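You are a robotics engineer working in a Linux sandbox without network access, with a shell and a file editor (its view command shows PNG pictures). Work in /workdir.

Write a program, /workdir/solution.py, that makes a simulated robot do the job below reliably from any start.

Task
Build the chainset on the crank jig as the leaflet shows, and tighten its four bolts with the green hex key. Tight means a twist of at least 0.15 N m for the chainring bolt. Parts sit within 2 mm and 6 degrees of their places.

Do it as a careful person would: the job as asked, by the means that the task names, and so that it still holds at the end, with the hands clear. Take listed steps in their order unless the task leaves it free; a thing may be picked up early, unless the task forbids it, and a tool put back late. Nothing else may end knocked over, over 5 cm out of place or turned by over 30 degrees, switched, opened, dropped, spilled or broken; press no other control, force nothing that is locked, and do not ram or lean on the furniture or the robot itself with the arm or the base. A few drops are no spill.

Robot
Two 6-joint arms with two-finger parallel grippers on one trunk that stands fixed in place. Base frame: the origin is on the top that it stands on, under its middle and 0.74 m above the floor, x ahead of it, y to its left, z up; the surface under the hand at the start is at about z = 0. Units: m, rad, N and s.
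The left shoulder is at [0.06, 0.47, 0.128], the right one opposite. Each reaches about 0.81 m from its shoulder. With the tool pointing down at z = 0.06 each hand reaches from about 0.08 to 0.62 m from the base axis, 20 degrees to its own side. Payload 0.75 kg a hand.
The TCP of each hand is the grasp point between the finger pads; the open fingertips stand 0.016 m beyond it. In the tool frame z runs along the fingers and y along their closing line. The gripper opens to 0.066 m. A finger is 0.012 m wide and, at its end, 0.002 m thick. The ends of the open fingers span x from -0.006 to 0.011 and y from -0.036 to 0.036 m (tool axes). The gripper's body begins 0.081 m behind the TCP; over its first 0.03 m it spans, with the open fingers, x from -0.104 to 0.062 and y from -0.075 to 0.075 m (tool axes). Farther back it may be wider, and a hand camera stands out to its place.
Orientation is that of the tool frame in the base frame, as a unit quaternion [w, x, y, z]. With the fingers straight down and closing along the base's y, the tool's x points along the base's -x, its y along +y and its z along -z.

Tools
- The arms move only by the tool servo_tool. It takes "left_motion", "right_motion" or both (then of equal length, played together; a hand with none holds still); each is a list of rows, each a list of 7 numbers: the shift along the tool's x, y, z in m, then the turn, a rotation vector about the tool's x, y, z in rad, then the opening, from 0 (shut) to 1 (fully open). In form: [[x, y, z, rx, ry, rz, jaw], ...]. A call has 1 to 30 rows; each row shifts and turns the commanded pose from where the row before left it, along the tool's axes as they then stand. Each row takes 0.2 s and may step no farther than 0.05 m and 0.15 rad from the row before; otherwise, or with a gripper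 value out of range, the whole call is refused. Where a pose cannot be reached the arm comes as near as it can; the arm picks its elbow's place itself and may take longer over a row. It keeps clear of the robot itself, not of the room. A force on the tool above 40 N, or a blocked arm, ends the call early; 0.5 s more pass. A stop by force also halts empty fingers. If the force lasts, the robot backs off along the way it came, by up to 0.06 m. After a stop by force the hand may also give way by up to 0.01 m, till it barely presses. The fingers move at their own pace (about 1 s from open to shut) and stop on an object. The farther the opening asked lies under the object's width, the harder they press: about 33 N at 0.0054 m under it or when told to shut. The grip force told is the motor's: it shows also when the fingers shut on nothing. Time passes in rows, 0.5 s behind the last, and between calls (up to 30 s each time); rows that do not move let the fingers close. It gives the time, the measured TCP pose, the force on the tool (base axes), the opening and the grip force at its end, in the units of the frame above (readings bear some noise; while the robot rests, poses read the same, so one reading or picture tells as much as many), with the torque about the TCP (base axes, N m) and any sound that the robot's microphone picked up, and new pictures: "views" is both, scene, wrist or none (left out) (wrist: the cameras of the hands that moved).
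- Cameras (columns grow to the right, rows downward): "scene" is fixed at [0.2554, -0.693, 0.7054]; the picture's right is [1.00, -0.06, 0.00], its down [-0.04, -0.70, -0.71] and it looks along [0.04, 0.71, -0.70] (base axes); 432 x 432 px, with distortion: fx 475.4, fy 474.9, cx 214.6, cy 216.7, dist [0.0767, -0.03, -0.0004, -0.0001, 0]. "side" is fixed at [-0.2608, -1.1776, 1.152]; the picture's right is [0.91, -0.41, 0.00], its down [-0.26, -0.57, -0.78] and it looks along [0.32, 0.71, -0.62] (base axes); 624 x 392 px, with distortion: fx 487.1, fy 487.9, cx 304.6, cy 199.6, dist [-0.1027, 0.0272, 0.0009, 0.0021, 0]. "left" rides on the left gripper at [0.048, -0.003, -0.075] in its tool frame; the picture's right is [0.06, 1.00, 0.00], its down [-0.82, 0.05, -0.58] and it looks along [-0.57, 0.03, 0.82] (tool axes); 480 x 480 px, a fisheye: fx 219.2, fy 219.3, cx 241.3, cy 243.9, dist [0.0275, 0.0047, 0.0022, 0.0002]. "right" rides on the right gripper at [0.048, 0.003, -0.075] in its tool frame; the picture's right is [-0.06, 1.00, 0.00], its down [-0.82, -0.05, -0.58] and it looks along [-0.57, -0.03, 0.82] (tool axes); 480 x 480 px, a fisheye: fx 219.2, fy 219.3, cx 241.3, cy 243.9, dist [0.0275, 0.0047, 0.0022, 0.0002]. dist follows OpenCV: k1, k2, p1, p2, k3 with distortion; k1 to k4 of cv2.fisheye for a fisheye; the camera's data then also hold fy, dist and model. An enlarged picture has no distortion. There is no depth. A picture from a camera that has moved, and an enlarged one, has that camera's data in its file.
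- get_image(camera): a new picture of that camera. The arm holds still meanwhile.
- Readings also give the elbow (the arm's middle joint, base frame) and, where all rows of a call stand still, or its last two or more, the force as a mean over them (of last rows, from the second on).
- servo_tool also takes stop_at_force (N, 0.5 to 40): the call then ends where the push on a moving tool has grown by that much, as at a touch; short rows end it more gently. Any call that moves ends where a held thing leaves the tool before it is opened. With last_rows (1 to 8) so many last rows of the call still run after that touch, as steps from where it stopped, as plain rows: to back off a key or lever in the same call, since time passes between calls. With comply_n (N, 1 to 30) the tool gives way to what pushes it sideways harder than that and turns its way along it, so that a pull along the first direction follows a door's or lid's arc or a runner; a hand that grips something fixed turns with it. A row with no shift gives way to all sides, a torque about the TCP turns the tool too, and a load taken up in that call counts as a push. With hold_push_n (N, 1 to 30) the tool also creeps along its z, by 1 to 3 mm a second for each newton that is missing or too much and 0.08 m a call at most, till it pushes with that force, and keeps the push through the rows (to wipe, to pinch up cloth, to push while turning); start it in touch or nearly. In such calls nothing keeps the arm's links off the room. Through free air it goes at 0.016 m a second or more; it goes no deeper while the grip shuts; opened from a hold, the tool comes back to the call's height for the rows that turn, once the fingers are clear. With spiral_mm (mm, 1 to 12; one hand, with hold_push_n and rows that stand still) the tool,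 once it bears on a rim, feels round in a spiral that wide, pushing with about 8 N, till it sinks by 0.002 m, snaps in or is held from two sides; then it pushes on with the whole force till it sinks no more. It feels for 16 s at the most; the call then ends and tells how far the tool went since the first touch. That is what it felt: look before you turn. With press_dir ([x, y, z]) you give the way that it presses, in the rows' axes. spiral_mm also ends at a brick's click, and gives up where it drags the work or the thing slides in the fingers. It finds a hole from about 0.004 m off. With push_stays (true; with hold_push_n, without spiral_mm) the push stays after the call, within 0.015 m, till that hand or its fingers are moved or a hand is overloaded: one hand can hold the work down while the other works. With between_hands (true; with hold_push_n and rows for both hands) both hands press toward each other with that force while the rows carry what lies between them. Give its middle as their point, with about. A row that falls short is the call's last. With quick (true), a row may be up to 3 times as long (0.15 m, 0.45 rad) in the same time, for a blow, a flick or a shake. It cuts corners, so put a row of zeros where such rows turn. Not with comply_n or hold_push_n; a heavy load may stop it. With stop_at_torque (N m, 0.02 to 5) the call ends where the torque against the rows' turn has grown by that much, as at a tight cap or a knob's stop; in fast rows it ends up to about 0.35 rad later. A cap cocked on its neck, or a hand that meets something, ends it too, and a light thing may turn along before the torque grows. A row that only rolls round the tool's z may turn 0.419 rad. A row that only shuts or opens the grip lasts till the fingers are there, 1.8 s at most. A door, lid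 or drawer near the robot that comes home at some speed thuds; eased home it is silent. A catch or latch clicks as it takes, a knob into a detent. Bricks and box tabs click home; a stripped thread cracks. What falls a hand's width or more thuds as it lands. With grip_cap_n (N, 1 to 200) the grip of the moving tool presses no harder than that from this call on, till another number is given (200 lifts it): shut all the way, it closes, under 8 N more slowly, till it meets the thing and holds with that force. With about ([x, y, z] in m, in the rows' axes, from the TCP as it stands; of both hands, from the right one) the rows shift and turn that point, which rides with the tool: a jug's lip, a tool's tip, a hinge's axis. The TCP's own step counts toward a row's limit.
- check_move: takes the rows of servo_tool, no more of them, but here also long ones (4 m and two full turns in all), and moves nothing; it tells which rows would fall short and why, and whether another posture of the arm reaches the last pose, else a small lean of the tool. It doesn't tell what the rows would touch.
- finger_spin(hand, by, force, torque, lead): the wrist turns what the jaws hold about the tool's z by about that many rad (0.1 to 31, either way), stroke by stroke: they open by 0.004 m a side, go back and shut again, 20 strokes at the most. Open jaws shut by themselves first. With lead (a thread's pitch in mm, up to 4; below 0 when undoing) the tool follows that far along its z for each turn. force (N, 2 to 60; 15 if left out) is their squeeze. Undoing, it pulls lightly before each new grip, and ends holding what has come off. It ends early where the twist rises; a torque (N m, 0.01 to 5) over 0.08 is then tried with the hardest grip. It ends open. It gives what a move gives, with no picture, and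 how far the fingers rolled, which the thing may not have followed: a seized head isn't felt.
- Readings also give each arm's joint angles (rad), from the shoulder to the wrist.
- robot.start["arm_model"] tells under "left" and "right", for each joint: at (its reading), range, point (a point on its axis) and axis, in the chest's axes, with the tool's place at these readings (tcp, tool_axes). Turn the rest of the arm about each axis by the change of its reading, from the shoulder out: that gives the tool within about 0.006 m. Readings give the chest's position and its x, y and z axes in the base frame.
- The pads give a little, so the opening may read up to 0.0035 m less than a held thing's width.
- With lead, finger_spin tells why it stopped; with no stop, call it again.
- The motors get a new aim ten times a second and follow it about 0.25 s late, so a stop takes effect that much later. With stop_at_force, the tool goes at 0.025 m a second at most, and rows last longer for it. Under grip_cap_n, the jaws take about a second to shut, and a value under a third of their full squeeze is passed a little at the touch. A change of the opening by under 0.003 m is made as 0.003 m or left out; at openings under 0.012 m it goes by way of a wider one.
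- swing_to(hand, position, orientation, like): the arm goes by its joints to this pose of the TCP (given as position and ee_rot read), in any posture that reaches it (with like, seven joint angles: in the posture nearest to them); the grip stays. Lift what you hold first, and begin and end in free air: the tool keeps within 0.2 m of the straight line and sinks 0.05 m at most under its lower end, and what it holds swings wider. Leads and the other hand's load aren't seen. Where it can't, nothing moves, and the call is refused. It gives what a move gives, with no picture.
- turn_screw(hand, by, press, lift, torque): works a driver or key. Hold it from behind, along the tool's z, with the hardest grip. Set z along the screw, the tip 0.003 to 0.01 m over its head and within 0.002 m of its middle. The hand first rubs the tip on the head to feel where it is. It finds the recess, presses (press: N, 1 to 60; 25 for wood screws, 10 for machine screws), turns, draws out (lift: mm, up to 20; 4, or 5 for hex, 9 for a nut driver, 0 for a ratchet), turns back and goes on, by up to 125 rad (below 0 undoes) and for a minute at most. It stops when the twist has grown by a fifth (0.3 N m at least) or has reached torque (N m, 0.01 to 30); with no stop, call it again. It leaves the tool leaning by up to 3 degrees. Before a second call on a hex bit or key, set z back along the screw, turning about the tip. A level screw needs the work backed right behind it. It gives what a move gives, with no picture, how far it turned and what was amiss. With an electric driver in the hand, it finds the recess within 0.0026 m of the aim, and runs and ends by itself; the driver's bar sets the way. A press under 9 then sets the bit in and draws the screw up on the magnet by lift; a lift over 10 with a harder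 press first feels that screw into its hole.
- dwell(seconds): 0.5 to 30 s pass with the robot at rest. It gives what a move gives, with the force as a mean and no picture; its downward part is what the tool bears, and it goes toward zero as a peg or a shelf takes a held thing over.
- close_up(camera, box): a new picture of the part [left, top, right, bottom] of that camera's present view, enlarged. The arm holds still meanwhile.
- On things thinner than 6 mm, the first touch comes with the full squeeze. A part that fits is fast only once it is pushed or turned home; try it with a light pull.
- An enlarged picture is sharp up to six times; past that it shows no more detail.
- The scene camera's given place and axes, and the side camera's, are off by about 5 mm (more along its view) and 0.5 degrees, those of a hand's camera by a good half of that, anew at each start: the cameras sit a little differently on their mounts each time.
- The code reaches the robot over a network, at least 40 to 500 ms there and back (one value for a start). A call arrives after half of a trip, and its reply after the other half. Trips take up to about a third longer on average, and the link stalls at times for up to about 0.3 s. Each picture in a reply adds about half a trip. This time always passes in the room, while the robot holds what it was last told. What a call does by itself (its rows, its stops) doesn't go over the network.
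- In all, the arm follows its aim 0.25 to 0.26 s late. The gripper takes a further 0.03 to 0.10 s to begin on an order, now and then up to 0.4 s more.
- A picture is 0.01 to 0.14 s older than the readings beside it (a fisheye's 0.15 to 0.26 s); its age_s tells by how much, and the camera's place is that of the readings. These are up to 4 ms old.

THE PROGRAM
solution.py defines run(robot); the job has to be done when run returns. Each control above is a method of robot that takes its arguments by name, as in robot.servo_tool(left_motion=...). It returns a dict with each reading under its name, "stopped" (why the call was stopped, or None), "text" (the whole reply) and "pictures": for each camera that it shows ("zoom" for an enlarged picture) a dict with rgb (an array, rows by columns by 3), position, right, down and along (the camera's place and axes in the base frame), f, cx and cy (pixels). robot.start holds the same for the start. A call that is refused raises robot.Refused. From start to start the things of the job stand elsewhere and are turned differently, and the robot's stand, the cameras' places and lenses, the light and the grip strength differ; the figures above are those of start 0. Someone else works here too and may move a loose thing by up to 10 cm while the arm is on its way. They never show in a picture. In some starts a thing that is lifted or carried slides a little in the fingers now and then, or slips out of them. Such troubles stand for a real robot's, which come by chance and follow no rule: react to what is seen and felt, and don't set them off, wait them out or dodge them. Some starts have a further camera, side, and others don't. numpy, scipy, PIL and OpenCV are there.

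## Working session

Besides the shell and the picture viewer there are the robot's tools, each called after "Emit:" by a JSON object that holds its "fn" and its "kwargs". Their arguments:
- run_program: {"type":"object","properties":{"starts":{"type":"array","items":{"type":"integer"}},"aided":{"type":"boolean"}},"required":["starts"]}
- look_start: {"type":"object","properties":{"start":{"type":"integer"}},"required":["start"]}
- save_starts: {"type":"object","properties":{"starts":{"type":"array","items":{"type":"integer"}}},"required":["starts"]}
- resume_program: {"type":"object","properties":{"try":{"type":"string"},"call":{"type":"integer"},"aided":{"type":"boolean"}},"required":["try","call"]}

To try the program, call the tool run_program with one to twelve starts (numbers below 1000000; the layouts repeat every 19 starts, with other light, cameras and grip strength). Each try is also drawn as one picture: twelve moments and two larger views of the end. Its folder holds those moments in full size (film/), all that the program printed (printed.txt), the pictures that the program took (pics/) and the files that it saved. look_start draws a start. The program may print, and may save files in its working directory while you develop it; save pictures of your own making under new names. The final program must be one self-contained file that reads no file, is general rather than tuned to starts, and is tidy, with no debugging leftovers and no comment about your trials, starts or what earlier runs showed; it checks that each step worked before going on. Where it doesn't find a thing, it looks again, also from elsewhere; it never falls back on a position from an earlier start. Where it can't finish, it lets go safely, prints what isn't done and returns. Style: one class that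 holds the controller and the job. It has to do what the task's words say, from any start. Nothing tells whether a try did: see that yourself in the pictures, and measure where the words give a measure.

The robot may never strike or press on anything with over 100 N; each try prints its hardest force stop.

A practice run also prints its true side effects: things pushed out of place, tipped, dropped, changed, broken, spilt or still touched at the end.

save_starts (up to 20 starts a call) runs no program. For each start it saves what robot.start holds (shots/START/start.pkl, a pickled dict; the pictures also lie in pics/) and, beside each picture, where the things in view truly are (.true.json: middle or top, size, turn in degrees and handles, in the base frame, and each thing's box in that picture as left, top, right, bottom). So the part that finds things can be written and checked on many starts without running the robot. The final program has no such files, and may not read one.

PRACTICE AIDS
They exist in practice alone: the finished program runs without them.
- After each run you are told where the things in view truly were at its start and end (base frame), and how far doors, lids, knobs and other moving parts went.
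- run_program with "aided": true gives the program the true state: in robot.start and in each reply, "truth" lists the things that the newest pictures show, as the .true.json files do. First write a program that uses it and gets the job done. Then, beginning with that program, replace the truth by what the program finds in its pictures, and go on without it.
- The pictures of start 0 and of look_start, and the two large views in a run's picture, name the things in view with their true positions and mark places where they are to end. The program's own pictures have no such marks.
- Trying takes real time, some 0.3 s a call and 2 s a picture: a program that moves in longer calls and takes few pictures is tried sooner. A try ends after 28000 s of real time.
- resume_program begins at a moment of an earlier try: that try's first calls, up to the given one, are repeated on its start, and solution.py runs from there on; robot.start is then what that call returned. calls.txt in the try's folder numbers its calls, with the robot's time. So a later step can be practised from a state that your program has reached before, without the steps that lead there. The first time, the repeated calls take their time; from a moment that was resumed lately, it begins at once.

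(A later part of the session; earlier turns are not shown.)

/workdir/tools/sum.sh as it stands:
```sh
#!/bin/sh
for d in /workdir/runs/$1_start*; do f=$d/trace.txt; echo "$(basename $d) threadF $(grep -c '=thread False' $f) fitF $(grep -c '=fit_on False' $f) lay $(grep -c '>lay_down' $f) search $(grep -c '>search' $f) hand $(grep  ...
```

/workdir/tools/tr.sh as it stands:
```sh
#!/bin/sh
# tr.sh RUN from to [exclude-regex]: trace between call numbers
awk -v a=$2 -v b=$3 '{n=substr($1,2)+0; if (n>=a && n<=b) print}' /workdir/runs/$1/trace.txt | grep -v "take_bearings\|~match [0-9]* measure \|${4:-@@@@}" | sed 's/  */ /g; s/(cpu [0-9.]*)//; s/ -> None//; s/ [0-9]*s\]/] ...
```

Emit:
{"fn": "run_program", "kwargs": {"starts": [120,124,125,126,127,128,129,130,131,132,133,134], "aided": true}}

```text
start 120: the program ran to its end; ended at 1971 s after 1175 calls; force stops 0; side effects: none; picture: runs/042_start120/film.png
truly, at the start (base frame, m): crank arm middle [0.462, 0.057, 0.037], turned -84.0 degrees; chain guard middle [0.406, 0.314, 0.028], turned -84.0 degrees; big chainring middle [0.461, -0.173, 0.026], turned -84.0 degrees; small chainring middle [0.245, 0.257, 0.026], turned -84.0 degrees; chainring spacer middle [0.322, -0.157, 0.023], turned -84.0 degrees; chainring spacer middle [0.326, -0.193, 0.023], turned -84.0 degrees; chainring spacer middle [0.329, -0.229, 0.023], turned -84.0 degrees; chainring spacer middle [0.333, -0.265, 0.023], turned -84.0 degrees; chainring bolt middle [0.461, -0.069, 0.018], turned -173.0 degrees; chainring bolt middle [0.216, -0.051, 0.018], turned -135.0 degrees; chainring bolt middle [0.38, -0.342, 0.007], turned 169.0 degrees; chainring bolt middle [0.313, -0.296, 0.018], turned 80.0 degrees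; hex key middle [0.389, -0.301, 0.064], turned 6.0 degrees; chainset board middle [0.363, 0.043, 0.024], turned -84.0 degrees; crank jig middle [0.293, -0.004, 0.032], turned -84.0 degrees; chainset leaflet middle [0.642, 0.072, 0.133], turned -84.0 degrees
truly, at the end (base frame, m): crank arm middle [0.293, -0.001, 0.055], turned -84.0 degrees; chain guard middle [0.286, 0.07, 0.057], turned -85.0 degrees; big chainring middle [0.286, 0.07, 0.062], turned -85.0 degrees; small chainring middle [0.286, 0.07, 0.07], turned -84.0 degrees; chainring spacer middle [0.31, 0.099, 0.066], turned 80.0 degrees; chainring spacer middle [0.257, 0.094, 0.066], turned 54.0 degrees; chainring spacer middle [0.315, 0.046, 0.066], turned -164.0 degrees; chainring spacer middle [0.262, 0.041, 0.066], turned -170.0 degrees; chainring bolt middle [0.315, 0.046, 0.071], turned -20.0 degrees; chainring bolt middle [0.31, 0.099, 0.071], turned -7.0 degrees; chainring bolt middle [0.256, 0.094, 0.071], turned -79.0 degrees; chainring bolt middle [0.262, 0.041, 0.071], turned -43.0 degrees; hex key middle [0.389, -0.301, 0.064], turned 5.0 degrees; scrap tray middle [0.526, -0.654, 0.013], turned -84.0 degrees; chainset board middle [0.363, 0.043, 0.024], turned -84.0 degrees; chainset leaflet middle [0.642, 0.072, 0.133], turned -84.0 degrees
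The chainset is built and its four bolts are tight.
real 3910 cpu 185 mishaps 0

start 124: the program ran to its end; ended at 1927 s after 1127 calls; force stops 0; side effects: none; picture: runs/042_start124/film.png
truly, at the start (base frame, m): crank arm middle [0.401, 0.035, 0.037], turned -93.0 degrees; chain guard middle [0.386, 0.298, 0.028], turned -93.0 degrees; big chainring middle [0.364, -0.192, 0.026], turned -93.0 degrees; small chainring middle [0.218, 0.267, 0.026], turned -93.0 degrees; chainring spacer middle [0.228, -0.154, 0.023], turned -93.0 degrees; chainring spacer middle [0.226, -0.19, 0.023], turned -93.0 degrees; chainring spacer middle [0.224, -0.226, 0.023], turned -93.0 degrees; chainring spacer middle [0.222, -0.262, 0.023], turned -93.0 degrees; chainring bolt middle [0.114, -0.337, 0.007], turned 72.0 degrees; chainring bolt middle [0.043, -0.32, 0.006], turned -129.0 degrees; chainring bolt middle [0.297, -0.085, 0.018], turned 102.0 degrees; chainring bolt middle [0.298, -0.048, 0.018], turned 131.0 degrees; hex key middle [0.272, -0.307, 0.064], turned -3.0 degrees; chainset board middle [0.301, 0.037, 0.024], turned -93.0 degrees; crank jig middle [0.224, 0.001, 0.032], turned -93.0 degrees; chainset leaflet middle [0.58, -0.017, 0.133], turned -94.0 degrees
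truly, at the end (base frame, m): crank arm middle [0.225, 0.004, 0.055], turned -93.0 degrees; chain guard middle [0.229, 0.075, 0.057], turned -93.0 degrees; big chainring middle [0.229, 0.075, 0.062], turned -93.0 degrees; small chainring middle [0.229, 0.075, 0.07], turned -93.0 degrees; chainring spacer middle [0.257, 0.101, 0.066], turned 171.0 degrees; chainring spacer middle [0.204, 0.104, 0.066], turned 168.0 degrees; chainring spacer middle [0.254, 0.047, 0.066], turned -179.0 degrees; chainring spacer middle [0.201, 0.05, 0.066], turned -164.0 degrees; chainring bolt middle [0.2, 0.05, 0.071], turned 138.0 degrees; chainring bolt middle [0.257, 0.101, 0.071], turned -146.0 degrees; chainring bolt middle [0.254, 0.047, 0.071], turned -59.0 degrees; chainring bolt middle [0.203, 0.104, 0.071], turned -50.0 degrees; hex key middle [0.273, -0.308, 0.064], turned -3.0 degrees; scrap tray middle [0.352, -0.677, 0.013], turned -93.0 degrees; chainset board middle [0.301, 0.037, 0.024], turned -93.0 degrees; rusty bearing middle [0.331, -0.781, 0.024], turned 87.0 degrees
The chainset is built and its four bolts are tight.
real 3943 cpu 193 mishaps 1

start 125: the program ran to its end; ended at 1696 s after 1035 calls; force stops 0; side effects: none; picture: runs/042_start125/film.png
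truly, at the start (base frame, m): crank arm middle [0.442, 0.006, 0.037], turned -94.0 degrees; chain guard middle [0.429, 0.269, 0.028], turned -94.0 degrees; big chainring middle [0.403, -0.22, 0.026], turned -94.0 degrees; small chainring middle [0.26, 0.239, 0.026], turned -94.0 degrees; chainring spacer middle [0.268, -0.182, 0.023], turned -94.0 degrees; chainring spacer middle [0.266, -0.218, 0.023], turned -94.0 degrees; chainring spacer middle [0.264, -0.254, 0.023], turned -94.0 degrees; chainring spacer middle [0.261, -0.29, 0.023], turned -94.0 degrees; chainring bolt middle [0.194, -0.077, 0.018], turned 168.0 degrees; chainring bolt middle [0.387, 0.055, 0.018], turned 78.0 degrees; chainring bolt middle [0.175, -0.2, 0.018], turned 123.0 degrees; chainring bolt middle [0.403, -0.324, 0.018], turned 131.0 degrees; crank jig middle [0.265, -0.026, 0.032], turned -94.0 degrees; chainset board middle [0.342, 0.009, 0.024], turned -94.0 degrees; hex key middle [0.311, -0.335, 0.064], turned -4.0 degrees; chainset leaflet middle [0.619, 0.006, 0.133], turned -92.0 degrees
truly, at the end (base frame, m): crank arm middle [0.264, -0.023, 0.055], turned -94.0 degrees; chain guard middle [0.269, 0.048, 0.057], turned -94.0 degrees; big chainring middle [0.269, 0.048, 0.062], turned -94.0 degrees; small chainring middle [0.269, 0.048, 0.07], turned -94.0 degrees; chainring spacer middle [0.298, 0.073, 0.066], turned 172.0 degrees; chainring spacer middle [0.245, 0.077, 0.066], turned -179.0 degrees; chainring spacer middle [0.294, 0.02, 0.066], turned -169.0 degrees; chainring spacer middle [0.241, 0.023, 0.066], turned -158.0 degrees; chainring bolt middle [0.24, 0.023, 0.071], turned 175.0 degrees; chainring bolt middle [0.298, 0.073, 0.071], turned -2.0 degrees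; chainring bolt middle [0.294, 0.019, 0.071], turned -96.0 degrees; chainring bolt middle [0.244, 0.077, 0.071], turned -50.0 degrees; hex key middle [0.308, -0.336, 0.064], turned -4.0 degrees; scrap tray middle [0.388, -0.705, 0.013], turned -94.0 degrees; crank jig middle [0.263, -0.027, 0.032], turned -94.0 degrees; chainset board middle [0.341, 0.008, 0.024], turned -94.0 degrees
The chainset is built and its four bolts are tight.
real 3468 cpu 196 mishaps 1

start 126: the program ran to its end; ended at 1829 s after 1134 calls; force stops 0; side effects: none; picture: runs/042_start126/film.png
truly, at the start (base frame, m): crank arm middle [0.45, -0.001, 0.037], turned -95.0 degrees; chain guard middle [0.442, 0.262, 0.028], turned -95.0 degrees; big chainring middle [0.405, -0.227, 0.026], turned -95.0 degrees; small chainring middle [0.273, 0.236, 0.026], turned -95.0 degrees; chainring spacer middle [0.271, -0.185, 0.023], turned -95.0 degrees; chainring spacer middle [0.268, -0.221, 0.023], turned -95.0 degrees; chainring spacer middle [0.265, -0.257, 0.023], turned -95.0 degrees; chainring spacer middle [0.262, -0.293, 0.023], turned -95.0 degrees; chainring bolt middle [0.23, -0.313, 0.018], turned -4.0 degrees; chainring bolt middle [0.367, 0.041, 0.018], turned 75.0 degrees; chainring bolt middle [0.229, -0.221, 0.018], turned 129.0 degrees; chainring bolt middle [0.175, -0.309, 0.018], turned 22.0 degrees; crank jig middle [0.271, -0.03, 0.032], turned -95.0 degrees; hex key middle [0.31, -0.339, 0.064], turned -5.0 degrees; chainset board middle [0.35, 0.004, 0.024], turned -95.0 degrees; chainset leaflet middle [0.631, 0.005, 0.133], turned -93.0 degrees
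truly, at the end (base frame, m): crank arm middle [0.271, -0.027, 0.055], turned -95.0 degrees; chain guard middle [0.277, 0.044, 0.057], turned -95.0 degrees; big chainring middle [0.278, 0.044, 0.062], turned -95.0 degrees; small chainring middle [0.278, 0.044, 0.07], turned -95.0 degrees; chainring spacer middle [0.306, 0.068, 0.066], turned 51.0 degrees; chainring spacer middle [0.253, 0.073, 0.066], turned 28.0 degrees; chainring spacer middle [0.301, 0.015, 0.066], turned 6.0 degrees; chainring bolt middle [0.253, 0.073, 0.071], turned -146.0 degrees; chainring bolt middle [0.306, 0.069, 0.071], turned 41.0 degrees; chainring bolt middle [0.248, 0.02, 0.071], turned 153.0 degrees; chainring bolt middle [0.301, 0.015, 0.071], turned -76.0 degrees; hex key middle [0.308, -0.34, 0.064], turned -4.0 degrees; scrap tray middle [0.379, -0.711, 0.013], turned -95.0 degrees; crank jig middle [0.27, -0.031, 0.032], turned -95.0 degrees; chainset board middle [0.348, 0.003, 0.024], turned -95.0 degrees
The chainset is built and its four bolts are tight.
real 3719 cpu 183 mishaps 0

start 127: the program ran to its end; ended at 2275 s after 1167 calls; force stops 0; side effects: none; picture: runs/042_start127/film.png
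truly, at the start (base frame, m): crank arm middle [0.427, 0.008, 0.037], turned -93.0 degrees; chain guard middle [0.41, 0.27, 0.028], turned -93.0 degrees; big chainring middle [0.391, -0.22, 0.026], turned -93.0 degrees; small chainring middle [0.242, 0.238, 0.026], turned -93.0 degrees; chainring spacer middle [0.255, -0.183, 0.023], turned -93.0 degrees; chainring spacer middle [0.254, -0.219, 0.023], turned -93.0 degrees; chainring spacer middle [0.252, -0.255, 0.023], turned -93.0 degrees; chainring spacer middle [0.25, -0.291, 0.023], turned -93.0 degrees; chainring bolt middle [0.157, -0.27, 0.018], turned -13.0 degrees; chainring bolt middle [0.327, 0.078, 0.018], turned 18.0 degrees; chainring bolt middle [0.178, -0.008, 0.018], turned -17.0 degrees; chainring bolt middle [0.29, -0.228, 0.018], turned -19.0 degrees; crank jig middle [0.25, -0.027, 0.032], turned -93.0 degrees; chainset board middle [0.327, 0.009, 0.024], turned -93.0 degrees; hex key middle [0.3, -0.335, 0.064], turned -3.0 degrees; chainset leaflet middle [0.611, -0.051, 0.133], turned -93.0 degrees
truly, at the end (base frame, m): crank arm middle [0.251, -0.024, 0.055], turned -93.0 degrees; chain guard middle [0.255, 0.047, 0.057], turned -93.0 degrees; big chainring middle [0.254, 0.047, 0.062], turned -93.0 degrees; small chainring middle [0.255, 0.047, 0.07], turned -93.0 degrees; chainring spacer middle [0.283, 0.073, 0.066], turned -177.0 degrees; chainring spacer middle [0.229, 0.075, 0.066], turned -168.0 degrees; chainring spacer middle [0.28, 0.019, 0.066], turned -148.0 degrees; chainring spacer middle [0.227, 0.022, 0.066], turned -151.0 degrees; chainring bolt middle [0.28, 0.019, 0.071], turned -61.0 degrees; chainring bolt middle [0.283, 0.073, 0.071], turned -56.0 degrees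; chainring bolt middle [0.226, 0.022, 0.071], turned 100.0 degrees; chainring bolt middle [0.229, 0.075, 0.071], turned -77.0 degrees; hex key middle [0.301, -0.335, 0.064], turned -7.0 degrees; scrap tray middle [0.382, -0.705, 0.013], turned -93.0 degrees; crank jig middle [0.25, -0.028, 0.032], turned -93.0 degrees; chainset board middle [0.327, 0.009, 0.024], turned -93.0 degrees
The chainset is built and its four bolts are tight.
real 4134 cpu 245 mishaps 1

start 128: the program ran to its end; ended at 1945 s after 994 calls; force stops 0; side effects: none; picture: runs/042_start128/film.png
truly, at the start (base frame, m): crank arm middle [0.456, 0.016, 0.037], turned -89.0 degrees; chain guard middle [0.422, 0.277, 0.028], turned -89.0 degrees; big chainring middle [0.435, -0.213, 0.026], turned -89.0 degrees; small chainring middle [0.257, 0.234, 0.026], turned -89.0 degrees; chainring spacer middle [0.298, -0.185, 0.023], turned -89.0 degrees; chainring spacer middle [0.298, -0.221, 0.023], turned -89.0 degrees; chainring spacer middle [0.299, -0.257, 0.023], turned -89.0 degrees; chainring spacer middle [0.299, -0.293, 0.023], turned -89.0 degrees; chainring bolt middle [0.327, 0.126, 0.018], turned -157.0 degrees; chainring bolt middle [0.156, -0.384, 0.006], turned 70.0 degrees; chainring bolt middle [0.354, 0.003, 0.018], turned -148.0 degrees; chainring bolt middle [0.336, -0.199, 0.018], turned 105.0 degrees; crank jig middle [0.282, -0.03, 0.032], turned -89.0 degrees; chainset board middle [0.356, 0.011, 0.024], turned -89.0 degrees; hex key middle [0.352, -0.334, 0.064], turned 1.0 degrees; chainset leaflet middle [0.642, 0.006, 0.133], turned -89.0 degrees
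truly, at the end (base frame, m): crank arm middle [0.281, -0.027, 0.055], turned -89.0 degrees; chain guard middle [0.28, 0.044, 0.057], turned -89.0 degrees; big chainring middle [0.28, 0.044, 0.062], turned -89.0 degrees; small chainring middle [0.28, 0.044, 0.07], turned -89.0 degrees; chainring spacer middle [0.306, 0.071, 0.066], turned 47.0 degrees; chainring spacer middle [0.253, 0.071, 0.066], turned -174.0 degrees; chainring spacer middle [0.307, 0.018, 0.066], turned 27.0 degrees; chainring spacer middle [0.254, 0.017, 0.066], turned 13.0 degrees; chainring bolt middle [0.307, 0.072, 0.071], turned -11.0 degrees; chainring bolt middle [0.253, 0.017, 0.071], turned -36.0 degrees; chainring bolt middle [0.307, 0.018, 0.071], turned -57.0 degrees; chainring bolt middle [0.253, 0.071, 0.071], turned -116.0 degrees; hex key middle [0.35, -0.336, 0.064], turned 1.0 degrees; scrap tray middle [0.458, -0.698, 0.013], turned -89.0 degrees; crank jig middle [0.281, -0.031, 0.032], turned -89.0 degrees; chainset board middle [0.355, 0.01, 0.024], turned -89.0 degrees
The chainset is built and its four bolts are tight.
real 3524 cpu 182 mishaps 0

start 129: the program ran to its end; ended at 2163 s after 1220 calls; force stops 0; side effects: none; picture: runs/042_start129/film.png
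truly, at the start (base frame, m): crank arm middle [0.396, -0.003, 0.037], turned -87.0 degrees; chain guard middle [0.352, 0.256, 0.028], turned -87.0 degrees; big chainring middle [0.383, -0.233, 0.026], turned -87.0 degrees; small chainring middle [0.189, 0.207, 0.026], turned -87.0 degrees; chainring spacer middle [0.245, -0.211, 0.023], turned -87.0 degrees; chainring spacer middle [0.247, -0.246, 0.023], turned -87.0 degrees; chainring spacer middle [0.248, -0.282, 0.023], turned -87.0 degrees; chainring spacer middle [0.25, -0.318, 0.023], turned -87.0 degrees; chainring bolt middle [0.162, -0.185, 0.018], turned 55.0 degrees; chainring bolt middle [0.136, 0.063, 0.018], turned 23.0 degrees; chainring bolt middle [0.203, -0.23, 0.018], turned 39.0 degrees; chainring bolt middle [0.155, -0.128, 0.018], turned 64.0 degrees; crank jig middle [0.224, -0.056, 0.032], turned -87.0 degrees; hex key middle [0.304, -0.358, 0.064], turned 3.0 degrees; chainset board middle [0.296, -0.013, 0.024], turned -87.0 degrees; chainset leaflet middle [0.578, -0.008, 0.133], turned -89.0 degrees
truly, at the end (base frame, m): crank arm middle [0.224, -0.053, 0.055], turned -87.0 degrees; chain guard middle [0.22, 0.018, 0.057], turned -87.0 degrees; big chainring middle [0.22, 0.018, 0.062], turned -87.0 degrees; small chainring middle [0.22, 0.018, 0.07], turned -87.0 degrees; chainring spacer middle [0.246, 0.046, 0.066], turned -161.0 degrees; chainring spacer middle [0.192, 0.043, 0.066], turned -141.0 degrees; chainring spacer middle [0.248, -0.008, 0.066], turned -116.0 degrees; chainring spacer middle [0.195, -0.01, 0.066], turned -137.0 degrees; chainring bolt middle [0.248, -0.007, 0.071], turned -75.0 degrees; chainring bolt middle [0.246, 0.046, 0.071], turned 15.0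 degrees; chainring bolt middle [0.192, 0.043, 0.071], turned -66.0 degrees; chainring bolt middle [0.195, -0.01, 0.071], turned -179.0 degrees; hex key middle [0.306, -0.357, 0.064], turned 3.0 degrees; scrap tray middle [0.423, -0.717, 0.013], turned -87.0 degrees; crank jig middle [0.224, -0.057, 0.032], turned -87.0 degrees; chainset board middle [0.296, -0.013, 0.024], turned -87.0 degrees
The chainset is built and its four bolts are tight.
real 4143 cpu 221 mishaps 0

start 130: the program ran to its end; ended at 1101 s after 632 calls; force stops 0; side effects: none; picture: runs/042_start130/film.png
truly, at the start (base frame, m): crank arm middle [0.445, 0.009, 0.037], turned -92.0 degrees; chain guard middle [0.424, 0.271, 0.028], turned -92.0 degrees; big chainring middle [0.411, -0.219, 0.026], turned -92.0 degrees; small chainring middle [0.257, 0.237, 0.026], turned -92.0 degrees; chainring spacer middle [0.275, -0.184, 0.023], turned -92.0 degrees; chainring spacer middle [0.274, -0.22, 0.023], turned -92.0 degrees; chainring spacer middle [0.273, -0.256, 0.023], turned -92.0 degrees; chainring spacer middle [0.271, -0.292, 0.023], turned -92.0 degrees; chainring bolt middle [0.118, -0.147, 0.006], turned 165.0 degrees; chainring bolt middle [0.335, 0.034, 0.018], turned 95.0 degrees; chainring bolt middle [0.309, -0.374, 0.009], turned 120.0 degrees; chainring bolt middle [0.224, -0.328, 0.018], turned 136.0 degrees; crank jig middle [0.268, -0.028, 0.032], turned -92.0 degrees; chainset board middle [0.345, 0.009, 0.024], turned -92.0 degrees; hex key middle [0.322, -0.336, 0.064], turned -2.0 degrees; chainset leaflet middle [0.625, 0.021, 0.133], turned -94.0 degrees
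truly, at the end (base frame, m): crank arm middle [0.268, -0.025, 0.055], turned -92.0 degrees; chain guard middle [0.271, 0.046, 0.058], turned -92.0 degrees; big chainring middle [0.271, 0.047, 0.063], turned -92.0 degrees; small chainring middle [0.271, 0.046, 0.071], turned -92.0 degrees; chainring spacer middle [0.299, 0.072, 0.067], turned 173.0 degrees; chainring spacer middle [0.245, 0.074, 0.067], turned -176.0 degrees; chainring spacer middle [0.296, 0.018, 0.067], turned -166.0 degrees; chainring spacer middle [0.243, 0.021, 0.067], turned -161.0 degrees; chainring bolt middle [0.245, 0.074, 0.071], turned -5.0 degrees; chainring bolt middle [0.312, 0.123, 0.018], turned 39.0 degrees; chainring bolt middle [0.243, 0.021, 0.071], turned 99.0 degrees; chainring bolt middle [0.297, 0.019, 0.072], turned -130.0 degrees; hex key middle [0.32, -0.336, 0.064], turned -2.0 degrees; scrap tray middle [0.408, -0.704, 0.013], turned -92.0 degrees; crank jig middle [0.267, -0.028, 0.032], turned -92.0 degrees; chainset board middle [0.344, 0.009, 0.024], turned -92.0 degrees
Gave up, as zero-size array to reduction operation maximum which has no identity. Not done: starting bolt1, tightening bolt0, tightening bolt2, tightening bolt3, tightening bolt1, putting the key back, checking the chainset
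real 1858 cpu 176 mishaps 6

start 131: the program ran to its end; ended at 1837 s after 1068 calls; force stops 0; side effects: none; picture: runs/042_start131/film.png
truly, at the start (base frame, m): crank arm middle [0.461, 0.0, 0.037], turned -96.0 degrees; chain guard middle [0.46, 0.262, 0.028], turned -96.0 degrees; big chainring middle [0.411, -0.225, 0.026], turned -96.0 degrees; small chainring middle [0.291, 0.241, 0.026], turned -96.0 degrees; chainring spacer middle [0.278, -0.18, 0.023], turned -96.0 degrees; chainring spacer middle [0.274, -0.216, 0.023], turned -96.0 degrees; chainring spacer middle [0.27, -0.251, 0.023], turned -96.0 degrees; chainring spacer middle [0.266, -0.287, 0.023], turned -96.0 degrees; chainring bolt middle [0.254, -0.345, 0.018], turned 134.0 degrees; chainring bolt middle [0.14, -0.047, 0.006], turned 81.0 degrees; chainring bolt middle [0.161, -0.356, 0.007], turned -128.0 degrees; chainring bolt middle [0.298, -0.26, 0.018], turned -160.0 degrees; hex key middle [0.313, -0.335, 0.064], turned -6.0 degrees; crank jig middle [0.282, -0.024, 0.032], turned -96.0 degrees; chainset board middle [0.361, 0.007, 0.024], turned -96.0 degrees; chainset leaflet middle [0.643, -0.018, 0.133], turned -95.0 degrees
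truly, at the end (base frame, m): crank arm middle [0.283, -0.02, 0.055], turned -96.0 degrees; chain guard middle [0.291, 0.051, 0.057], turned -96.0 degrees; big chainring middle [0.291, 0.051, 0.062], turned -96.0 degrees; small chainring middle [0.291, 0.051, 0.07], turned -97.0 degrees; chainring spacer middle [0.32, 0.074, 0.066], turned 36.0 degrees; chainring spacer middle [0.267, 0.08, 0.066], turned 164.0 degrees; chainring spacer middle [0.314, 0.021, 0.066], turned 176.0 degrees; chainring spacer middle [0.261, 0.027, 0.066], turned -175.0 degrees; chainring bolt middle [0.314, 0.021, 0.071], turned -153.0 degrees; chainring bolt middle [0.32, 0.074, 0.071], turned 80.0 degrees; chainring bolt middle [0.261, 0.027, 0.071], turned 129.0 degrees; chainring bolt middle [0.267, 0.08, 0.071], turned -50.0 degrees; hex key middle [0.312, -0.335, 0.064], turned -7.0 degrees; scrap tray middle [0.371, -0.709, 0.013], turned -96.0 degrees; crank jig middle [0.282, -0.024, 0.032], turned -97.0 degrees; chainset board middle [0.361, 0.007, 0.024], turned -96.0 degrees
The chainset is built and its four bolts are tight.
real 3593 cpu 182 mishaps 1

start 132: the program ran to its end; ended at 1776 s after 1036 calls; force stops 0; side effects: none; picture: runs/042_start132/film.png
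truly, at the start (base frame, m): crank arm middle [0.428, 0.048, 0.037], turned -84.0 degrees; chain guard middle [0.37, 0.304, 0.028], turned -84.0 degrees; big chainring middle [0.428, -0.182, 0.026], turned -84.0 degrees; small chainring middle [0.209, 0.246, 0.026], turned -84.0 degrees; chainring spacer middle [0.288, -0.167, 0.023], turned -84.0 degrees; chainring spacer middle [0.292, -0.203, 0.023], turned -84.0 degrees; chainring spacer middle [0.296, -0.239, 0.023], turned -84.0 degrees; chainring spacer middle [0.3, -0.275, 0.023], turned -84.0 degrees; chainring bolt middle [0.265, -0.255, 0.018], turned -137.0 degrees; chainring bolt middle [0.355, 0.072, 0.018], turned 153.0 degrees; chainring bolt middle [0.356, -0.09, 0.018], turned -122.0 degrees; chainring bolt middle [0.179, 0.032, 0.018], turned 84.0 degrees; chainset board middle [0.329, 0.033, 0.024], turned -84.0 degrees; crank jig middle [0.258, -0.015, 0.032], turned -84.0 degrees; hex key middle [0.356, -0.311, 0.064], turned 6.0 degrees; chainset leaflet middle [0.605, 0.056, 0.133], turned -83.0 degrees
truly, at the end (base frame, m): crank arm middle [0.257, -0.011, 0.055], turned -84.0 degrees; chain guard middle [0.249, 0.059, 0.057], turned -84.0 degrees; big chainring middle [0.25, 0.06, 0.062], turned -84.0 degrees; small chainring middle [0.25, 0.06, 0.07], turned -84.0 degrees; chainring spacer middle [0.273, 0.089, 0.066], turned 53.0 degrees; chainring spacer middle [0.22, 0.083, 0.066], turned -166.0 degrees; chainring spacer middle [0.279, 0.036, 0.066], turned -168.0 degrees; chainring spacer middle [0.226, 0.03, 0.066], turned -163.0 degrees; chainring bolt middle [0.22, 0.083, 0.071], turned -78.0 degrees; chainring bolt middle [0.226, 0.03, 0.071], turned -10.0 degrees;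 chainring bolt middle [0.279, 0.036, 0.071], turned -85.0 degrees; chainring bolt middle [0.273, 0.089, 0.071], turned -12.0 degrees; hex key middle [0.356, -0.312, 0.064], turned 7.0 degrees; scrap tray middle [0.495, -0.663, 0.013], turned -84.0 degrees; chainset leaflet middle [0.605, 0.056, 0.133], turned -83.0 degrees; chainset board middle [0.328, 0.033, 0.024], turned -84.0 degrees
The chainset is built and its four bolts are tight.
real 3361 cpu 183 mishaps 1

start 133: the program ran to its end; ended at 1723 s after 1073 calls; force stops 0; side effects: none; picture: runs/042_start133/film.png
truly, at the start (base frame, m): crank arm middle [0.458, 0.05, 0.037], turned -84.0 degrees; chain guard middle [0.402, 0.306, 0.028], turned -84.0 degrees; big chainring middle [0.457, -0.181, 0.026], turned -84.0 degrees; small chainring middle [0.241, 0.249, 0.026], turned -84.0 degrees; chainring spacer middle [0.318, -0.165, 0.023], turned -84.0 degrees; chainring spacer middle [0.322, -0.201, 0.023], turned -84.0 degrees; chainring spacer middle [0.325, -0.237, 0.023], turned -84.0 degrees; chainring spacer middle [0.329, -0.272, 0.023], turned -84.0 degrees; chainring bolt middle [0.212, -0.196, 0.006], turned -174.0 degrees; chainring bolt middle [0.4, -0.004, 0.018], turned 112.0 degrees; chainring bolt middle [0.285, -0.167, 0.018], turned 81.0 degrees; chainring bolt middle [0.413, -0.34, 0.006], turned -126.0 degrees; hex key middle [0.385, -0.309, 0.064], turned 6.0 degrees; crank jig middle [0.289, -0.012, 0.032], turned -84.0 degrees; chainset board middle [0.359, 0.035, 0.024], turned -84.0 degrees; chainset leaflet middle [0.642, 0.051, 0.133], turned -83.0 degrees
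truly, at the end (base frame, m): crank arm middle [0.289, -0.008, 0.055], turned -84.0 degrees; chain guard middle [0.282, 0.062, 0.057], turned -84.0 degrees; big chainring middle [0.282, 0.062, 0.062], turned -84.0 degrees; small chainring middle [0.282, 0.062, 0.07], turned -84.0 degrees; chainring spacer middle [0.306, 0.092, 0.066], turned 62.0 degrees; chainring spacer middle [0.253, 0.086, 0.066], turned 178.0 degrees; chainring spacer middle [0.311, 0.038, 0.066], turned 31.0 degrees; chainring spacer middle [0.258, 0.033, 0.066], turned 5.0 degrees; chainring bolt middle [0.257, 0.033, 0.071], turned -128.0 degrees; chainring bolt middle [0.311, 0.038, 0.071], turned -68.0 degrees; chainring bolt middle [0.252, 0.086, 0.071], turned -140.0 degrees; chainring bolt middle [0.305, 0.092, 0.071], turned -129.0 degrees; hex key middle [0.384, -0.309, 0.064], turned 5.0 degrees; scrap tray middle [0.522, -0.662, 0.013], turned -84.0 degrees; chainset board middle [0.359, 0.036, 0.024], turned -84.0 degrees; chainset leaflet middle [0.642, 0.051, 0.133], turned -83.0 degrees
The chainset is built and its four bolts are tight.
real 3534 cpu 185 mishaps 1

start 134: the program ran to its end; ended at 1806 s after 994 calls; force stops 0; side effects: none; picture: runs/042_start134/film.png
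truly, at the start (base frame, m): crank arm middle [0.453, 0.006, 0.037], turned -87.0 degrees; chain guard middle [0.411, 0.265, 0.028], turned -87.0 degrees; big chainring middle [0.439, -0.224, 0.026], turned -87.0 degrees; small chainring middle [0.247, 0.217, 0.026], turned -87.0 degrees; chainring spacer middle [0.3, -0.201, 0.023], turned -87.0 degrees; chainring spacer middle [0.302, -0.237, 0.023], turned -87.0 degrees; chainring spacer middle [0.304, -0.273, 0.023], turned -87.0 degrees; chainring spacer middle [0.305, -0.309, 0.023], turned -87.0 degrees; chainring bolt middle [0.23, 0.125, 0.018], turned -72.0 degrees; chainring bolt middle [0.375, -0.018, 0.018], turned -64.0 degrees; chainring bolt middle [0.214, -0.334, 0.018], turned -1.0 degrees; chainring bolt middle [0.202, -0.133, 0.018], turned -47.0 degrees; hex key middle [0.359, -0.348, 0.064], turned 3.0 degrees; chainset board middle [0.353, -0.003, 0.024], turned -87.0 degrees; crank jig middle [0.28, -0.046, 0.032], turned -87.0 degrees; chainset leaflet middle [0.631, 0.006, 0.133], turned -88.0 degrees
truly, at the end (base frame, m): crank arm middle [0.28, -0.043, 0.055], turned -88.0 degrees; chain guard middle [0.277, 0.028, 0.057], turned -88.0 degrees; big chainring middle [0.277, 0.028, 0.062], turned -88.0 degrees; small chainring middle [0.277, 0.029, 0.07], turned -88.0 degrees; chainring spacer middle [0.303, 0.056, 0.066], turned 38.0 degrees; chainring spacer middle [0.25, 0.054, 0.066], turned -147.0 degrees; chainring spacer middle [0.305, 0.003, 0.066], turned -138.0 degrees; chainring spacer middle [0.252, 0.001, 0.066], turned -10.0 degrees; chainring bolt middle [0.303, 0.056, 0.071], turned 37.0 degrees; chainring bolt middle [0.252, 0.0, 0.071], turned -157.0 degrees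; chainring bolt middle [0.305, 0.003, 0.071], turned 51.0 degrees; chainring bolt middle [0.249, 0.054, 0.071], turned -146.0 degrees; hex key middle [0.361, -0.347, 0.064], turned 3.0 degrees; scrap tray middle [0.476, -0.708, 0.013], turned -87.0 degrees; crank jig middle [0.28, -0.047, 0.032], turned -87.0 degrees
The chainset is built and its four bolts are tight.
real 3435 cpu 181 mishaps 1
```

```bash
cd /workdir; tools/sum.sh 042 | cut -c1-420; tools/tr.sh 042_start130 0 700 | grep -v "~match\|measure \|settle\|sink\|twist\|jaw\|check_height" | awk '/CHECKPOINT 16/{p=1} p' | cut -c1-210 | head -90
```

```text
042_start120 threadF 1 fitF 0 lay 0 search 1 hand 4 tighten 12 seatF 0 
042_start124 threadF 0 fitF 0 lay 1 search 2 hand 2 tighten 9 seatF 0 [343] MISHAP bolt2 is no longer where it was in take;
042_start125 threadF 0 fitF 0 lay 2 search 1 hand 2 tighten 8 seatF 0 [254] MISHAP bolt0 lies badly in the fingers in approach;
042_start126 threadF 2 fitF 0 lay 2 search 1 hand 2 tighten 9 seatF 0 
042_start127 threadF 0 fitF 0 lay 3 search 2 hand 4 tighten 11 seatF 0 [91] MISHAP bolt1 is no longer where it was in take;
042_start128 threadF 1 fitF 0 lay 3 search 1 hand 2 tighten 6 seatF 0 
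042_start129 threadF 0 fitF 0 lay 1 search 1 hand 4 tighten 11 seatF 4 
042_start130 threadF 0 fitF 0 lay 3 search 7 hand 0 tighten 0 seatF 0 [548] MISHAP bolt1 is no longer where it was in take;[561] MISHAP no hand can take bolt1 where it lies in take;[574] MISHAP no hand can take bolt1 where it lies in take;[587] MISHAP no hand can take bolt1 where it lies in take;[600] MISHAP no hand can take bolt1 where it lies in take;
042_start131 threadF 0 fitF 0 lay 2 search 2 hand 2 tighten 8 seatF 0 [91] HALT servo_tool stopped in row 6 (left hand): the held thing left;[91] MISHAP the left arm did not finish a move in play;
042_start132 threadF 0 fitF 0 lay 2 search 1 hand 2 tighten 8 seatF 1 [400] MISHAP bolt2 is no longer in its post in check_height;
042_start133 threadF 0 fitF 0 lay 2 search 1 hand 2 tighten 7 seatF 0 [265] MISHAP small is not to be seen in the fingers in measure_grip;
042_start134 threadF 0 fitF 0 lay 1 search 2 hand 2 tighten 7 seatF 0 [249] MISHAP bolt0 is no longer where it was in take;
[545] CHECKPOINT 16 starting bolt1
[545] >start_bolt bolt1
[545] plan bolt1 ((<-61.9 -48.1 69.0 y0 t0.0> 0) ..36) 4 -> pick(left bolt1 cost 0.10 w13 gap5.0 tool<-91.8 35.3 30.7 y-139 t165.0>) 
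[545] >take bolt1 pick(left bolt1 cost 0.10 w13 gap5.0 tool<-91.8 35.3 30.7 y-139 t165.0>)
[547] travel left <-91.8 35.3 72.7 y-139 t165.0> 
[548] identify left pic548 bolt1 [-98.78 29.39 20.15] 7.50 -> (None 0.00) 
[548] MISHAP bolt1 is no longer where it was in take
[548] >recover
[551] >start_bolt bolt1
[551] >search (bolt1)
[552] travel left <-64.0 37.4 200.4 y-176 t174.3> 
[552] hover [-104. 32. 12.] 280 0 -> left 
[554] identify left pic554 bolt1 [-114.89 -34.67 17. ] 10 -> (<-119.3 -42.0 18.6 y41 t88.7> 0.59) 
[555] identify left pic555 bolt1 [144. -34.6 30.5] 10 -> (<153.5 -33.9 18.9 y-180 t90.5> 0.31) 
[556] identify left pic556 bolt1 [ 63.1 -55.19 30.5 ] 10 -> (<86.1 -68.2 28.8 y172 t71.0> 0.27) 
[557] identify left pic557 bolt1 [ 54.27 -33.13 30.5 ] 10 -> (<45.0 -22.9 18.6 y-0 t89.9> 0.10) 
[558] identify left pic558 bolt1 [ 33.93 -190.92 5. ] 10 -> (<12.7 -188.9 5.9 y20 t90.0> 0.08) 
[559] identify left pic559 bolt1 [-139.92 -136.26 17. ] 10 -> (None 0.00) 
[560] travel left <-80.9 -7.8 110.4 y-142 t174.3> 
[560] hover [-110.96 -34.79 18.88] 190 0 -> left 
[561] identify left pic561 bolt1 [-110.96 -34.79 18.88] 12 -> (<-119.9 -43.0 19.0 y41 t90.7> 0.46) 
[561] =search True
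[561] =start_bolt False
[561] >start_bolt bolt1
[561] plan bolt1 ((<-61.9 -48.1 69.0 y0 t0.0> 0) ..36) 4 
[561] plan bolt1 ((<-61.9 -48.1 69.0 y0 t0.0> 0) ..972) 
[561] >take bolt1 None
[561] MISHAP no hand can take bolt1 where it lies in take
[561] >recover
[564] >start_bolt bolt1
[564] >search (bolt1)
[565] travel left <-90.5 -4.5 200.4 y-141 t174.3> 
[565] hover [-120. -32. 12.] 280 0 -> left 
[567] identify left pic567 bolt1 [-114.68 -33.92 17. ] 10 -> (<-119.9 -42.0 18.8 y41 t89.7> 0.49) 
[568] identify left pic568 bolt1 [-89.66 95.63 17. ] 10 -> (<-84.2 83.5 18.6 y115 t88.9> 0.18) 
[569] identify left pic569 bolt1 [-71.99 86.8 17. ] 10 -> (<-96.2 88.3 18.4 y-27 t90.4> 0.05) 
[570] identify left pic570 bolt1 [-74.93 2.89 17. ] 10 -> (<-83.7 -3.9 63.1 y14 t90.6> 0.09) 
[571] identify left pic571 bolt1 [-142.65 -136.96 17. ] 10 -> (None 0.00) 
[572] identify left pic572 bolt1 [-86.71 19.08 17. ] 10 -> (<-82.3 3.1 18.1 y17 t90.1> 0.02) 
[573] travel left <-81.6 -7.8 110.4 y-142 t174.3> 
[573] hover [-111.61 -34.76 18.87] 190 0 -> left 
[574] identify left pic574 bolt1 [-111.61 -34.76 18.87] 12 -> (<-120.0 -42.9 18.8 y41 t90.5> 0.46) 
[574] =search True
[574] =start_bolt False
[574] >start_bolt bolt1
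[574] plan bolt1 ((<-61.9 -48.1 69.0 y0 t0.0> 0) ..36) 4 
[574] plan bolt1 ((<-61.9 -48.1 69.0 y0 t0.0> 0) ..972) 
[574] >take bolt1 None
[574] MISHAP no hand can take bolt1 where it lies in take
[574] >recover
[577] >start_bolt bolt1
[577] >search (bolt1)
[578] travel left <-90.5 -4.5 200.4 y-141 t174.3> 
[578] hover [-120. -32. 12.] 280 0 -> left 
[580] identify left pic580 bolt1 [-114.7 -33.92 17. ] 10 -> (<-120.1 -42.1 18.9 y40 t90.9> 0.49) 
[581] identify left pic581 bolt1 [-88.2 94.15 17. ] 10 -> (<-82.0 83.2 18.7 y123 t89.4> 0.17) 
[582] identify left pic582 bolt1 [-74.95 2.88 17. ] 10 -> (<-87.4 -5.3 62.9 y11 t88.9> 0.07) 
[583] identify left pic583 bolt1 [-129.42 -86.92 17. ] 10 -> (<-109.9 -93.6 29.6 y0 t179.2> 0.07) 
[584] identify left pic584 bolt1 [-83.79 19.07 17. ] 10 -> (<-79.0 5.5 18.4 y-1 t90.3> 0.03) 
[585] identify left pic585 bolt1 [-132.37 -58.95 17. ] 10 -> (<-117.2 -35.7 14.6 y-89 t71.0> 0.12) 
[586] travel left <-81.7 -8.0 110.4 y-142 t174.3> 
[586] hover [-111.75 -34.94 18.72] 190 0 -> left 
[587] identify left pic587 bolt1 [-111.75 -34.94 18.72] 12 -> (<-120.0 -42.9 18.9 y41 t90.3> 0.47) 
[587] =search True
[587] =start_bolt False
[587] >start_bolt bolt1
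[587] plan bolt1 ((<-61.9 -48.1 69.0 y0 t0.0> 0) ..36) 4 
[587] plan bolt1 ((<-61.9 -48.1 69.0 y0 t0.0> 0) ..972) 
[587] >take bolt1 None
[587] MISHAP no hand can take bolt1 where it lies in take
[587] >recover
[590] >start_bolt bolt1
[590] >search (bolt1)
[591] travel left <-90.5 -4.5 200.4 y-141 t174.3> 
[591] hover [-120. -32. 12.] 280 0 -> left 
[593] identify left pic593 bolt1 [-114.7 -33.9 17. ] 10 -> (<-119.9 -41.9 18.6 y40 t89.4> 0.51) 
[594] identify left pic594 bolt1 [-138.25 -138.42 17. ] 10 -> (None 0.00) 
[595] identify left pic595 bolt1 [-80.84 86.81 17. ] 10 -> (<-85.0 83.6 18.8 y111 t89.1> 0.17) 
[596] identify left pic596 bolt1 [-74.95 2.9 17. ] 10 -> (<-83.1 0.4 63.5 y2 t89.9> 0.07) 
[597] identify left pic597 bolt1 [-132.37 -58.93 17. ] 10 -> (<-119.8 -32.8 18.6 y-78 t90.6> 0.13) 
[598] identify left pic598 bolt1 [-130.89 -85.42 17. ] 10 -> (None 0.00) 
[599] travel left <-81.5 -7.8 110.4 y-142 t174.3> 
[599] hover [-111.49 -34.77 18.7 ] 190 0 -> left 
[600] identify left pic600 bolt1 [-111.49 -34.77 18.7 ] 12 -> (<-120.0 -42.9 18.9 y41 t90.0> 0.45) 
[600] =search True
[600] =start_bolt False
[600] >start_bolt bolt1
[600] plan bolt1 ((<-61.9 -48.1 69.0 y0 t0.0> 0) ..36) 4 
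[600] plan bolt1 ((<-61.9 -48.1 69.0 y0 t0.0> 0) ..972) 
[600] >take bolt1 None
```

```bash
cd /workdir; tail -12 runs/042_start130/trace.txt | cut -c1-200; sed -n 1,122p src/h_handle.py; python3 tools/ov.py 042_start130 553 561 >/dev/null
```

```text
[628 1090s]     ~match 628 measure bolt1 score 0.54 n 184 [ 0.01 -0.   -0.01  0.3   0.14  0.07]
[628 1090s]    measure left pic628 bolt1 <-122.0 -44.5 18.7 y40 t90.2> (0.40 0.40 0.20 0.02 0.02 0.06) -> (<-122.0 -44.5 18.7 y40 t90.1> 0.54) (cpu 0.0)
[628 1090s]     ~match 628 measure bolt1 score 0.60 n 232 [-1.36  1.29  0.22  1.54 -1.31 -6.93]
[628 1090s]    measure left pic628 bolt1 <-119.2 -46.9 18.5 y50 t90.0> (0.40 0.40 0.20 0.02 0.02 0.06) -> (<-121.5 -44.7 18.3 y43 t88.0> 0.60) (cpu 0.0)
[628 1090s]     ~match 628 measure bolt1 score 0.39 n 231 [ 0.03  0.14 -0.06  0.63 -0.77  2.95]
[628 1090s]    measure left pic628 bolt1 <-124.5 -41.6 18.5 y40 t90.0> (0.40 0.40 0.20 0.02 0.02 0.06) -> (<-124.1 -41.9 18.2 y43 t89.0> 0.39) (cpu 0.0)
[628 1090s]   identify left pic628 bolt1 [-112.18  -35.65   18.71] 7.50 -> (<-121.5 -44.7 18.3 y43 t88.0> 0.57) (cpu 0.7)
[630 1092s]   ~match 630 take_bearings 13 score 0.60 n 136 [-0.5   0.67 -1.04  0.65 -0.7  -0.17]
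[630 1092s]     ~match 630 measure bolt1 score 0.46 n 184 [ 2.46  0.57 -0.19 -1.26  0.97 -1.08]
[630 1092s]    measure left pic630 bolt1 <-121.5 -44.7 18.3 y43 t88.0> (0.70 0.70 0.20 0.02 0.02 0.06) -> (<-119.2 -44.0 18.4 y42 t89.5> 0.46) (cpu 0.0)
[630 1092s] CHECKPOINT 17 tightening bolt0
[632 1101s] travel left <-379.0 24.1 219.1 y-88 t179.9> -> None (cpu 0.1)
    # ------------------------------------------------------------ planning

    def strain(self, arm, tool, back):
        """A cost for how hard a pose, and one on the way out of it, is to reach past the mast and the arm itself."""
        cost = 0
        for shift in (0, back)[:1 + bool(back)]:
            pose = frame(shift * np.r_[1.4 * way_out(tool)[:2], 1]) @ tool
            joints = self.joints_for(arm, pose) if tool[2, 2] < 0.3 else None
            ease = leeway(arm.side, joints) + 0.05 * bool(shift)
            if ease > 0.07:
                forearm = np.linspace(SHOULDER[arm.side], apply(inv(self.base) @ pose, -HAND * EZ), 20)
                ease = min(ease, (norm(forearm[:, :2]).min() - 95) / 100)
                gap = own_gap(joints, inv(self.foot(arm)) @ pose)
            if ease <= 0.07 or gap < -shift:
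                return np.inf
            cost = max(cost, 6 * max(0, 0.4 - ease) + max(0, 24 - gap) / 6 + 0.05 * abs(joints[5]))
        return cost

    def picks(self, name, ground):
        """The ways in which either arm can take a part from where it lies, the best first."""
        kind, pose, found = kind_of(name), self.places[name], []
        for (number, (tool, width, cost)), gap in itertools.product(enumerate(pinches(kind, pose)), (5, 2.5)):
            cost += (5 - gap) / 4 + crowding(ground, tool, finger_points(width + 2 * gap))
            cost += sum(apart(tool, fumble, 30) < 6 for fumble in self.fumbles)
            found += [Record(cost=cost + self.strain(arm, tool, 30), arm=arm, name=name, number=number, tool=tool,
                             grip=grip_of(kind, pose, tool), width=width, gap=gap, from_top=False)
                      for arm in self.arms.values() if cost < np.inf]
        return sorted((pick for pick in found if pick.cost < np.inf), key=lambda pick: pick.cost)

    def placing(self, arm, grip, width, seats, drops, ground, least=np.inf):
        """The best of the seats for a part that is held so, and how far above it the fingers have to let go."""
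        best = Record(cost=least, seat=None, drop=0)
        for seat, extra in seats:
            tool = seat @ inv(grip)
            cost = extra + self.strain(arm, tool, 25) if extra < best.cost else np.inf
            if cost < best.cost:
                squeeze, drop = min((crowding(ground, at(z=drop) @ tool, finger_points(width + 4)) + 0.1 * drop, drop)
                                    for drop in drops)
                if cost + squeeze < best.cost:
                    best = Record(cost=cost + squeeze, seat=seat, drop=drop)
        return best

    def plan(self, name, seats, least=np.inf):
        """The best pick for taking a part from where it lies to one of the seats, or None."""
        ground, drops, best = self.ground({name} - {'crank'}), FITS[kind_of(name)].drops, None
        for pick in self.picks(name, ground)[:300]:
            place = self.placing(pick.arm, pick.grip, pick.width, seats, drops, ground, least - pick.cost)
            if place.seat is not None:
                best, least = pick, pick.cost + place.cost
        return best

    def stopovers(self, name, seats, ground):
        """Free places, each with a cost, from which a part can be taken straight to one of its seats.

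        A small part may be set down there on an edge, to tip over the rest of the way.
        """
        kind = kind_of(name)
        if kind == 'key':
            return [(at(110, 25, BOARD_TOP + 2, yaw * DEG) @ RESTS[kind][0][0] @ at(yaw=flip), 0)
                    for yaw in range(0, 360, 20) for flip in (0, np.pi)]
        if kind in LARGE:
            return [(STANDS[kind] @ at(yaw=k * np.pi / 2), 0) for k in range(4 if kind in RIMS else 1)]
        rest, onward, found = RESTS[kind][0][0], [], []
        ways = pinches(kind, rest)[:4 * len(LEANS[kind])]
        for (tool, width, cost), arm in itertools.product(ways, self.arms.values()):
            cost += self.placing(arm, grip_of(kind, rest, tool), width, seats, FITS[kind].drops, ground).cost
            onward.append((cost, arm, tool, finger_points(width + 10)))
        onward = sorted(onward, key=lambda way: way[0])[:4]
        for x, y, yaw in itertools.product(range(-140, 141, 40), (5, 30, 55), range(0, 360, 20)):
            spot = at(x, y, BOARD_TOP, yaw * DEG)
            if height_at(ground[10], apply(spot, 1.5 * outline(name, rest))).max() <= BOARD_TOP:
                cost = min(cost + self.strain(arm, spot @ tool, 30) + crowding(ground, spot @ tool, fingers)
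                           for cost, arm, tool, fingers in onward)
                found += [(spot @ frame(7.5 * EX, EY * tilt * DEG) @ at(-7.5) @ rest, cost + tilt / 10)
                          for tilt in (0, 12, 24)]
        return sorted(found, key=lambda seat: seat[1])

    # ------------------------------------------------------------ taking and placing

    def pinch(self, pick):
        """Brings the open fingers round a part from close by, looking at it on the way, and shuts them."""
        arm, name, goal, kind = pick.arm, pick.name, pick.tool, kind_of(pick.name)
        above = min(9, norm((goal - self.foot(arm))[:2, 3]) / 45) if way_out(goal) is EZ else 9
        for back, spread in ((16, (3, 3, 0.5, 0.01, 0.01, 0.06)), (above, (0.7, 0.7, 0.3, 0.01, 0.01, 0.02))):
            self.check_place(arm, name, np.maximum(spread, (kind == 'key') * np.repeat([1.5, 0.02], 3)))
            tools = pinches(kind, self.places[name], pick.from_top)
            goal = tools[pick.number % len(tools)][0]
            if apart(goal, pick.tool, 30) > (14 if kind == 'key' else 8):
                raise RuntimeError(f'{name} has moved')
            arm.jaw = pick.width + 2 * pick.gap
            self.slide(arm, frame(back * way_out(goal)) @ goal)
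        if way_out(goal) is EZ:
            self.settle(arm, goal, PADS[:3, 3], (0.9, 3, 0.025, 0.03), above, tries=4)
            self.sink(arm, at(z=-0.7) @ goal, 1.3, 6, free=True)
        else:
            self.slide(arm, goal, 5)
            self.settle(arm, goal, PADS[:3, 3], (1.2, 1, 0.02, 0.03), tries=4)
        slip = (inv(self.tool(arm) @ PADS) @ goal @ PADS)[:3, 3] * (1, 0, 1)
        self.set_jaw(arm, 0)
        if arm.opening < 4 and kind in ROUND:
            self.lose(name, self.places[name])
            self.phantoms.append(self.lost[name])
        if not pick.width - 4 < arm.opening < pick.width + 2:
            raise RuntimeError(f'the fingers missed {name}')
        arm.held, arm.grip, arm.doubt = name, frame(slip) @ grip_of(kind, self.places.pop(name), goal), GRIP_DOUBT
        self.seated.discard(name)

    def take(self, name, pick):
        """Fetches a part, lifts it and looks at how it is held."""
        if pick is None:
            self.lose(name, self.places[name])
            raise RuntimeError(f'no hand can take {name} where it lies')
        arm = pick.arm
        self.park(self.other(arm))
        arm.jaw = max(pick.width + 2 * pick.gap, 30)
        self.fumbles.append(pick.tool)
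        self.travel(arm, frame(42 * way_out(pick.tool)) @ pick.tool)
        self.pinch(pick)
        self.fumbles.pop()
        self.slide(arm, at(z=50 if pick.name == 'key' else 25) @ self.tool(arm), 6)
        self.check_load(arm, self.tool(arm) @ arm.grip)
```

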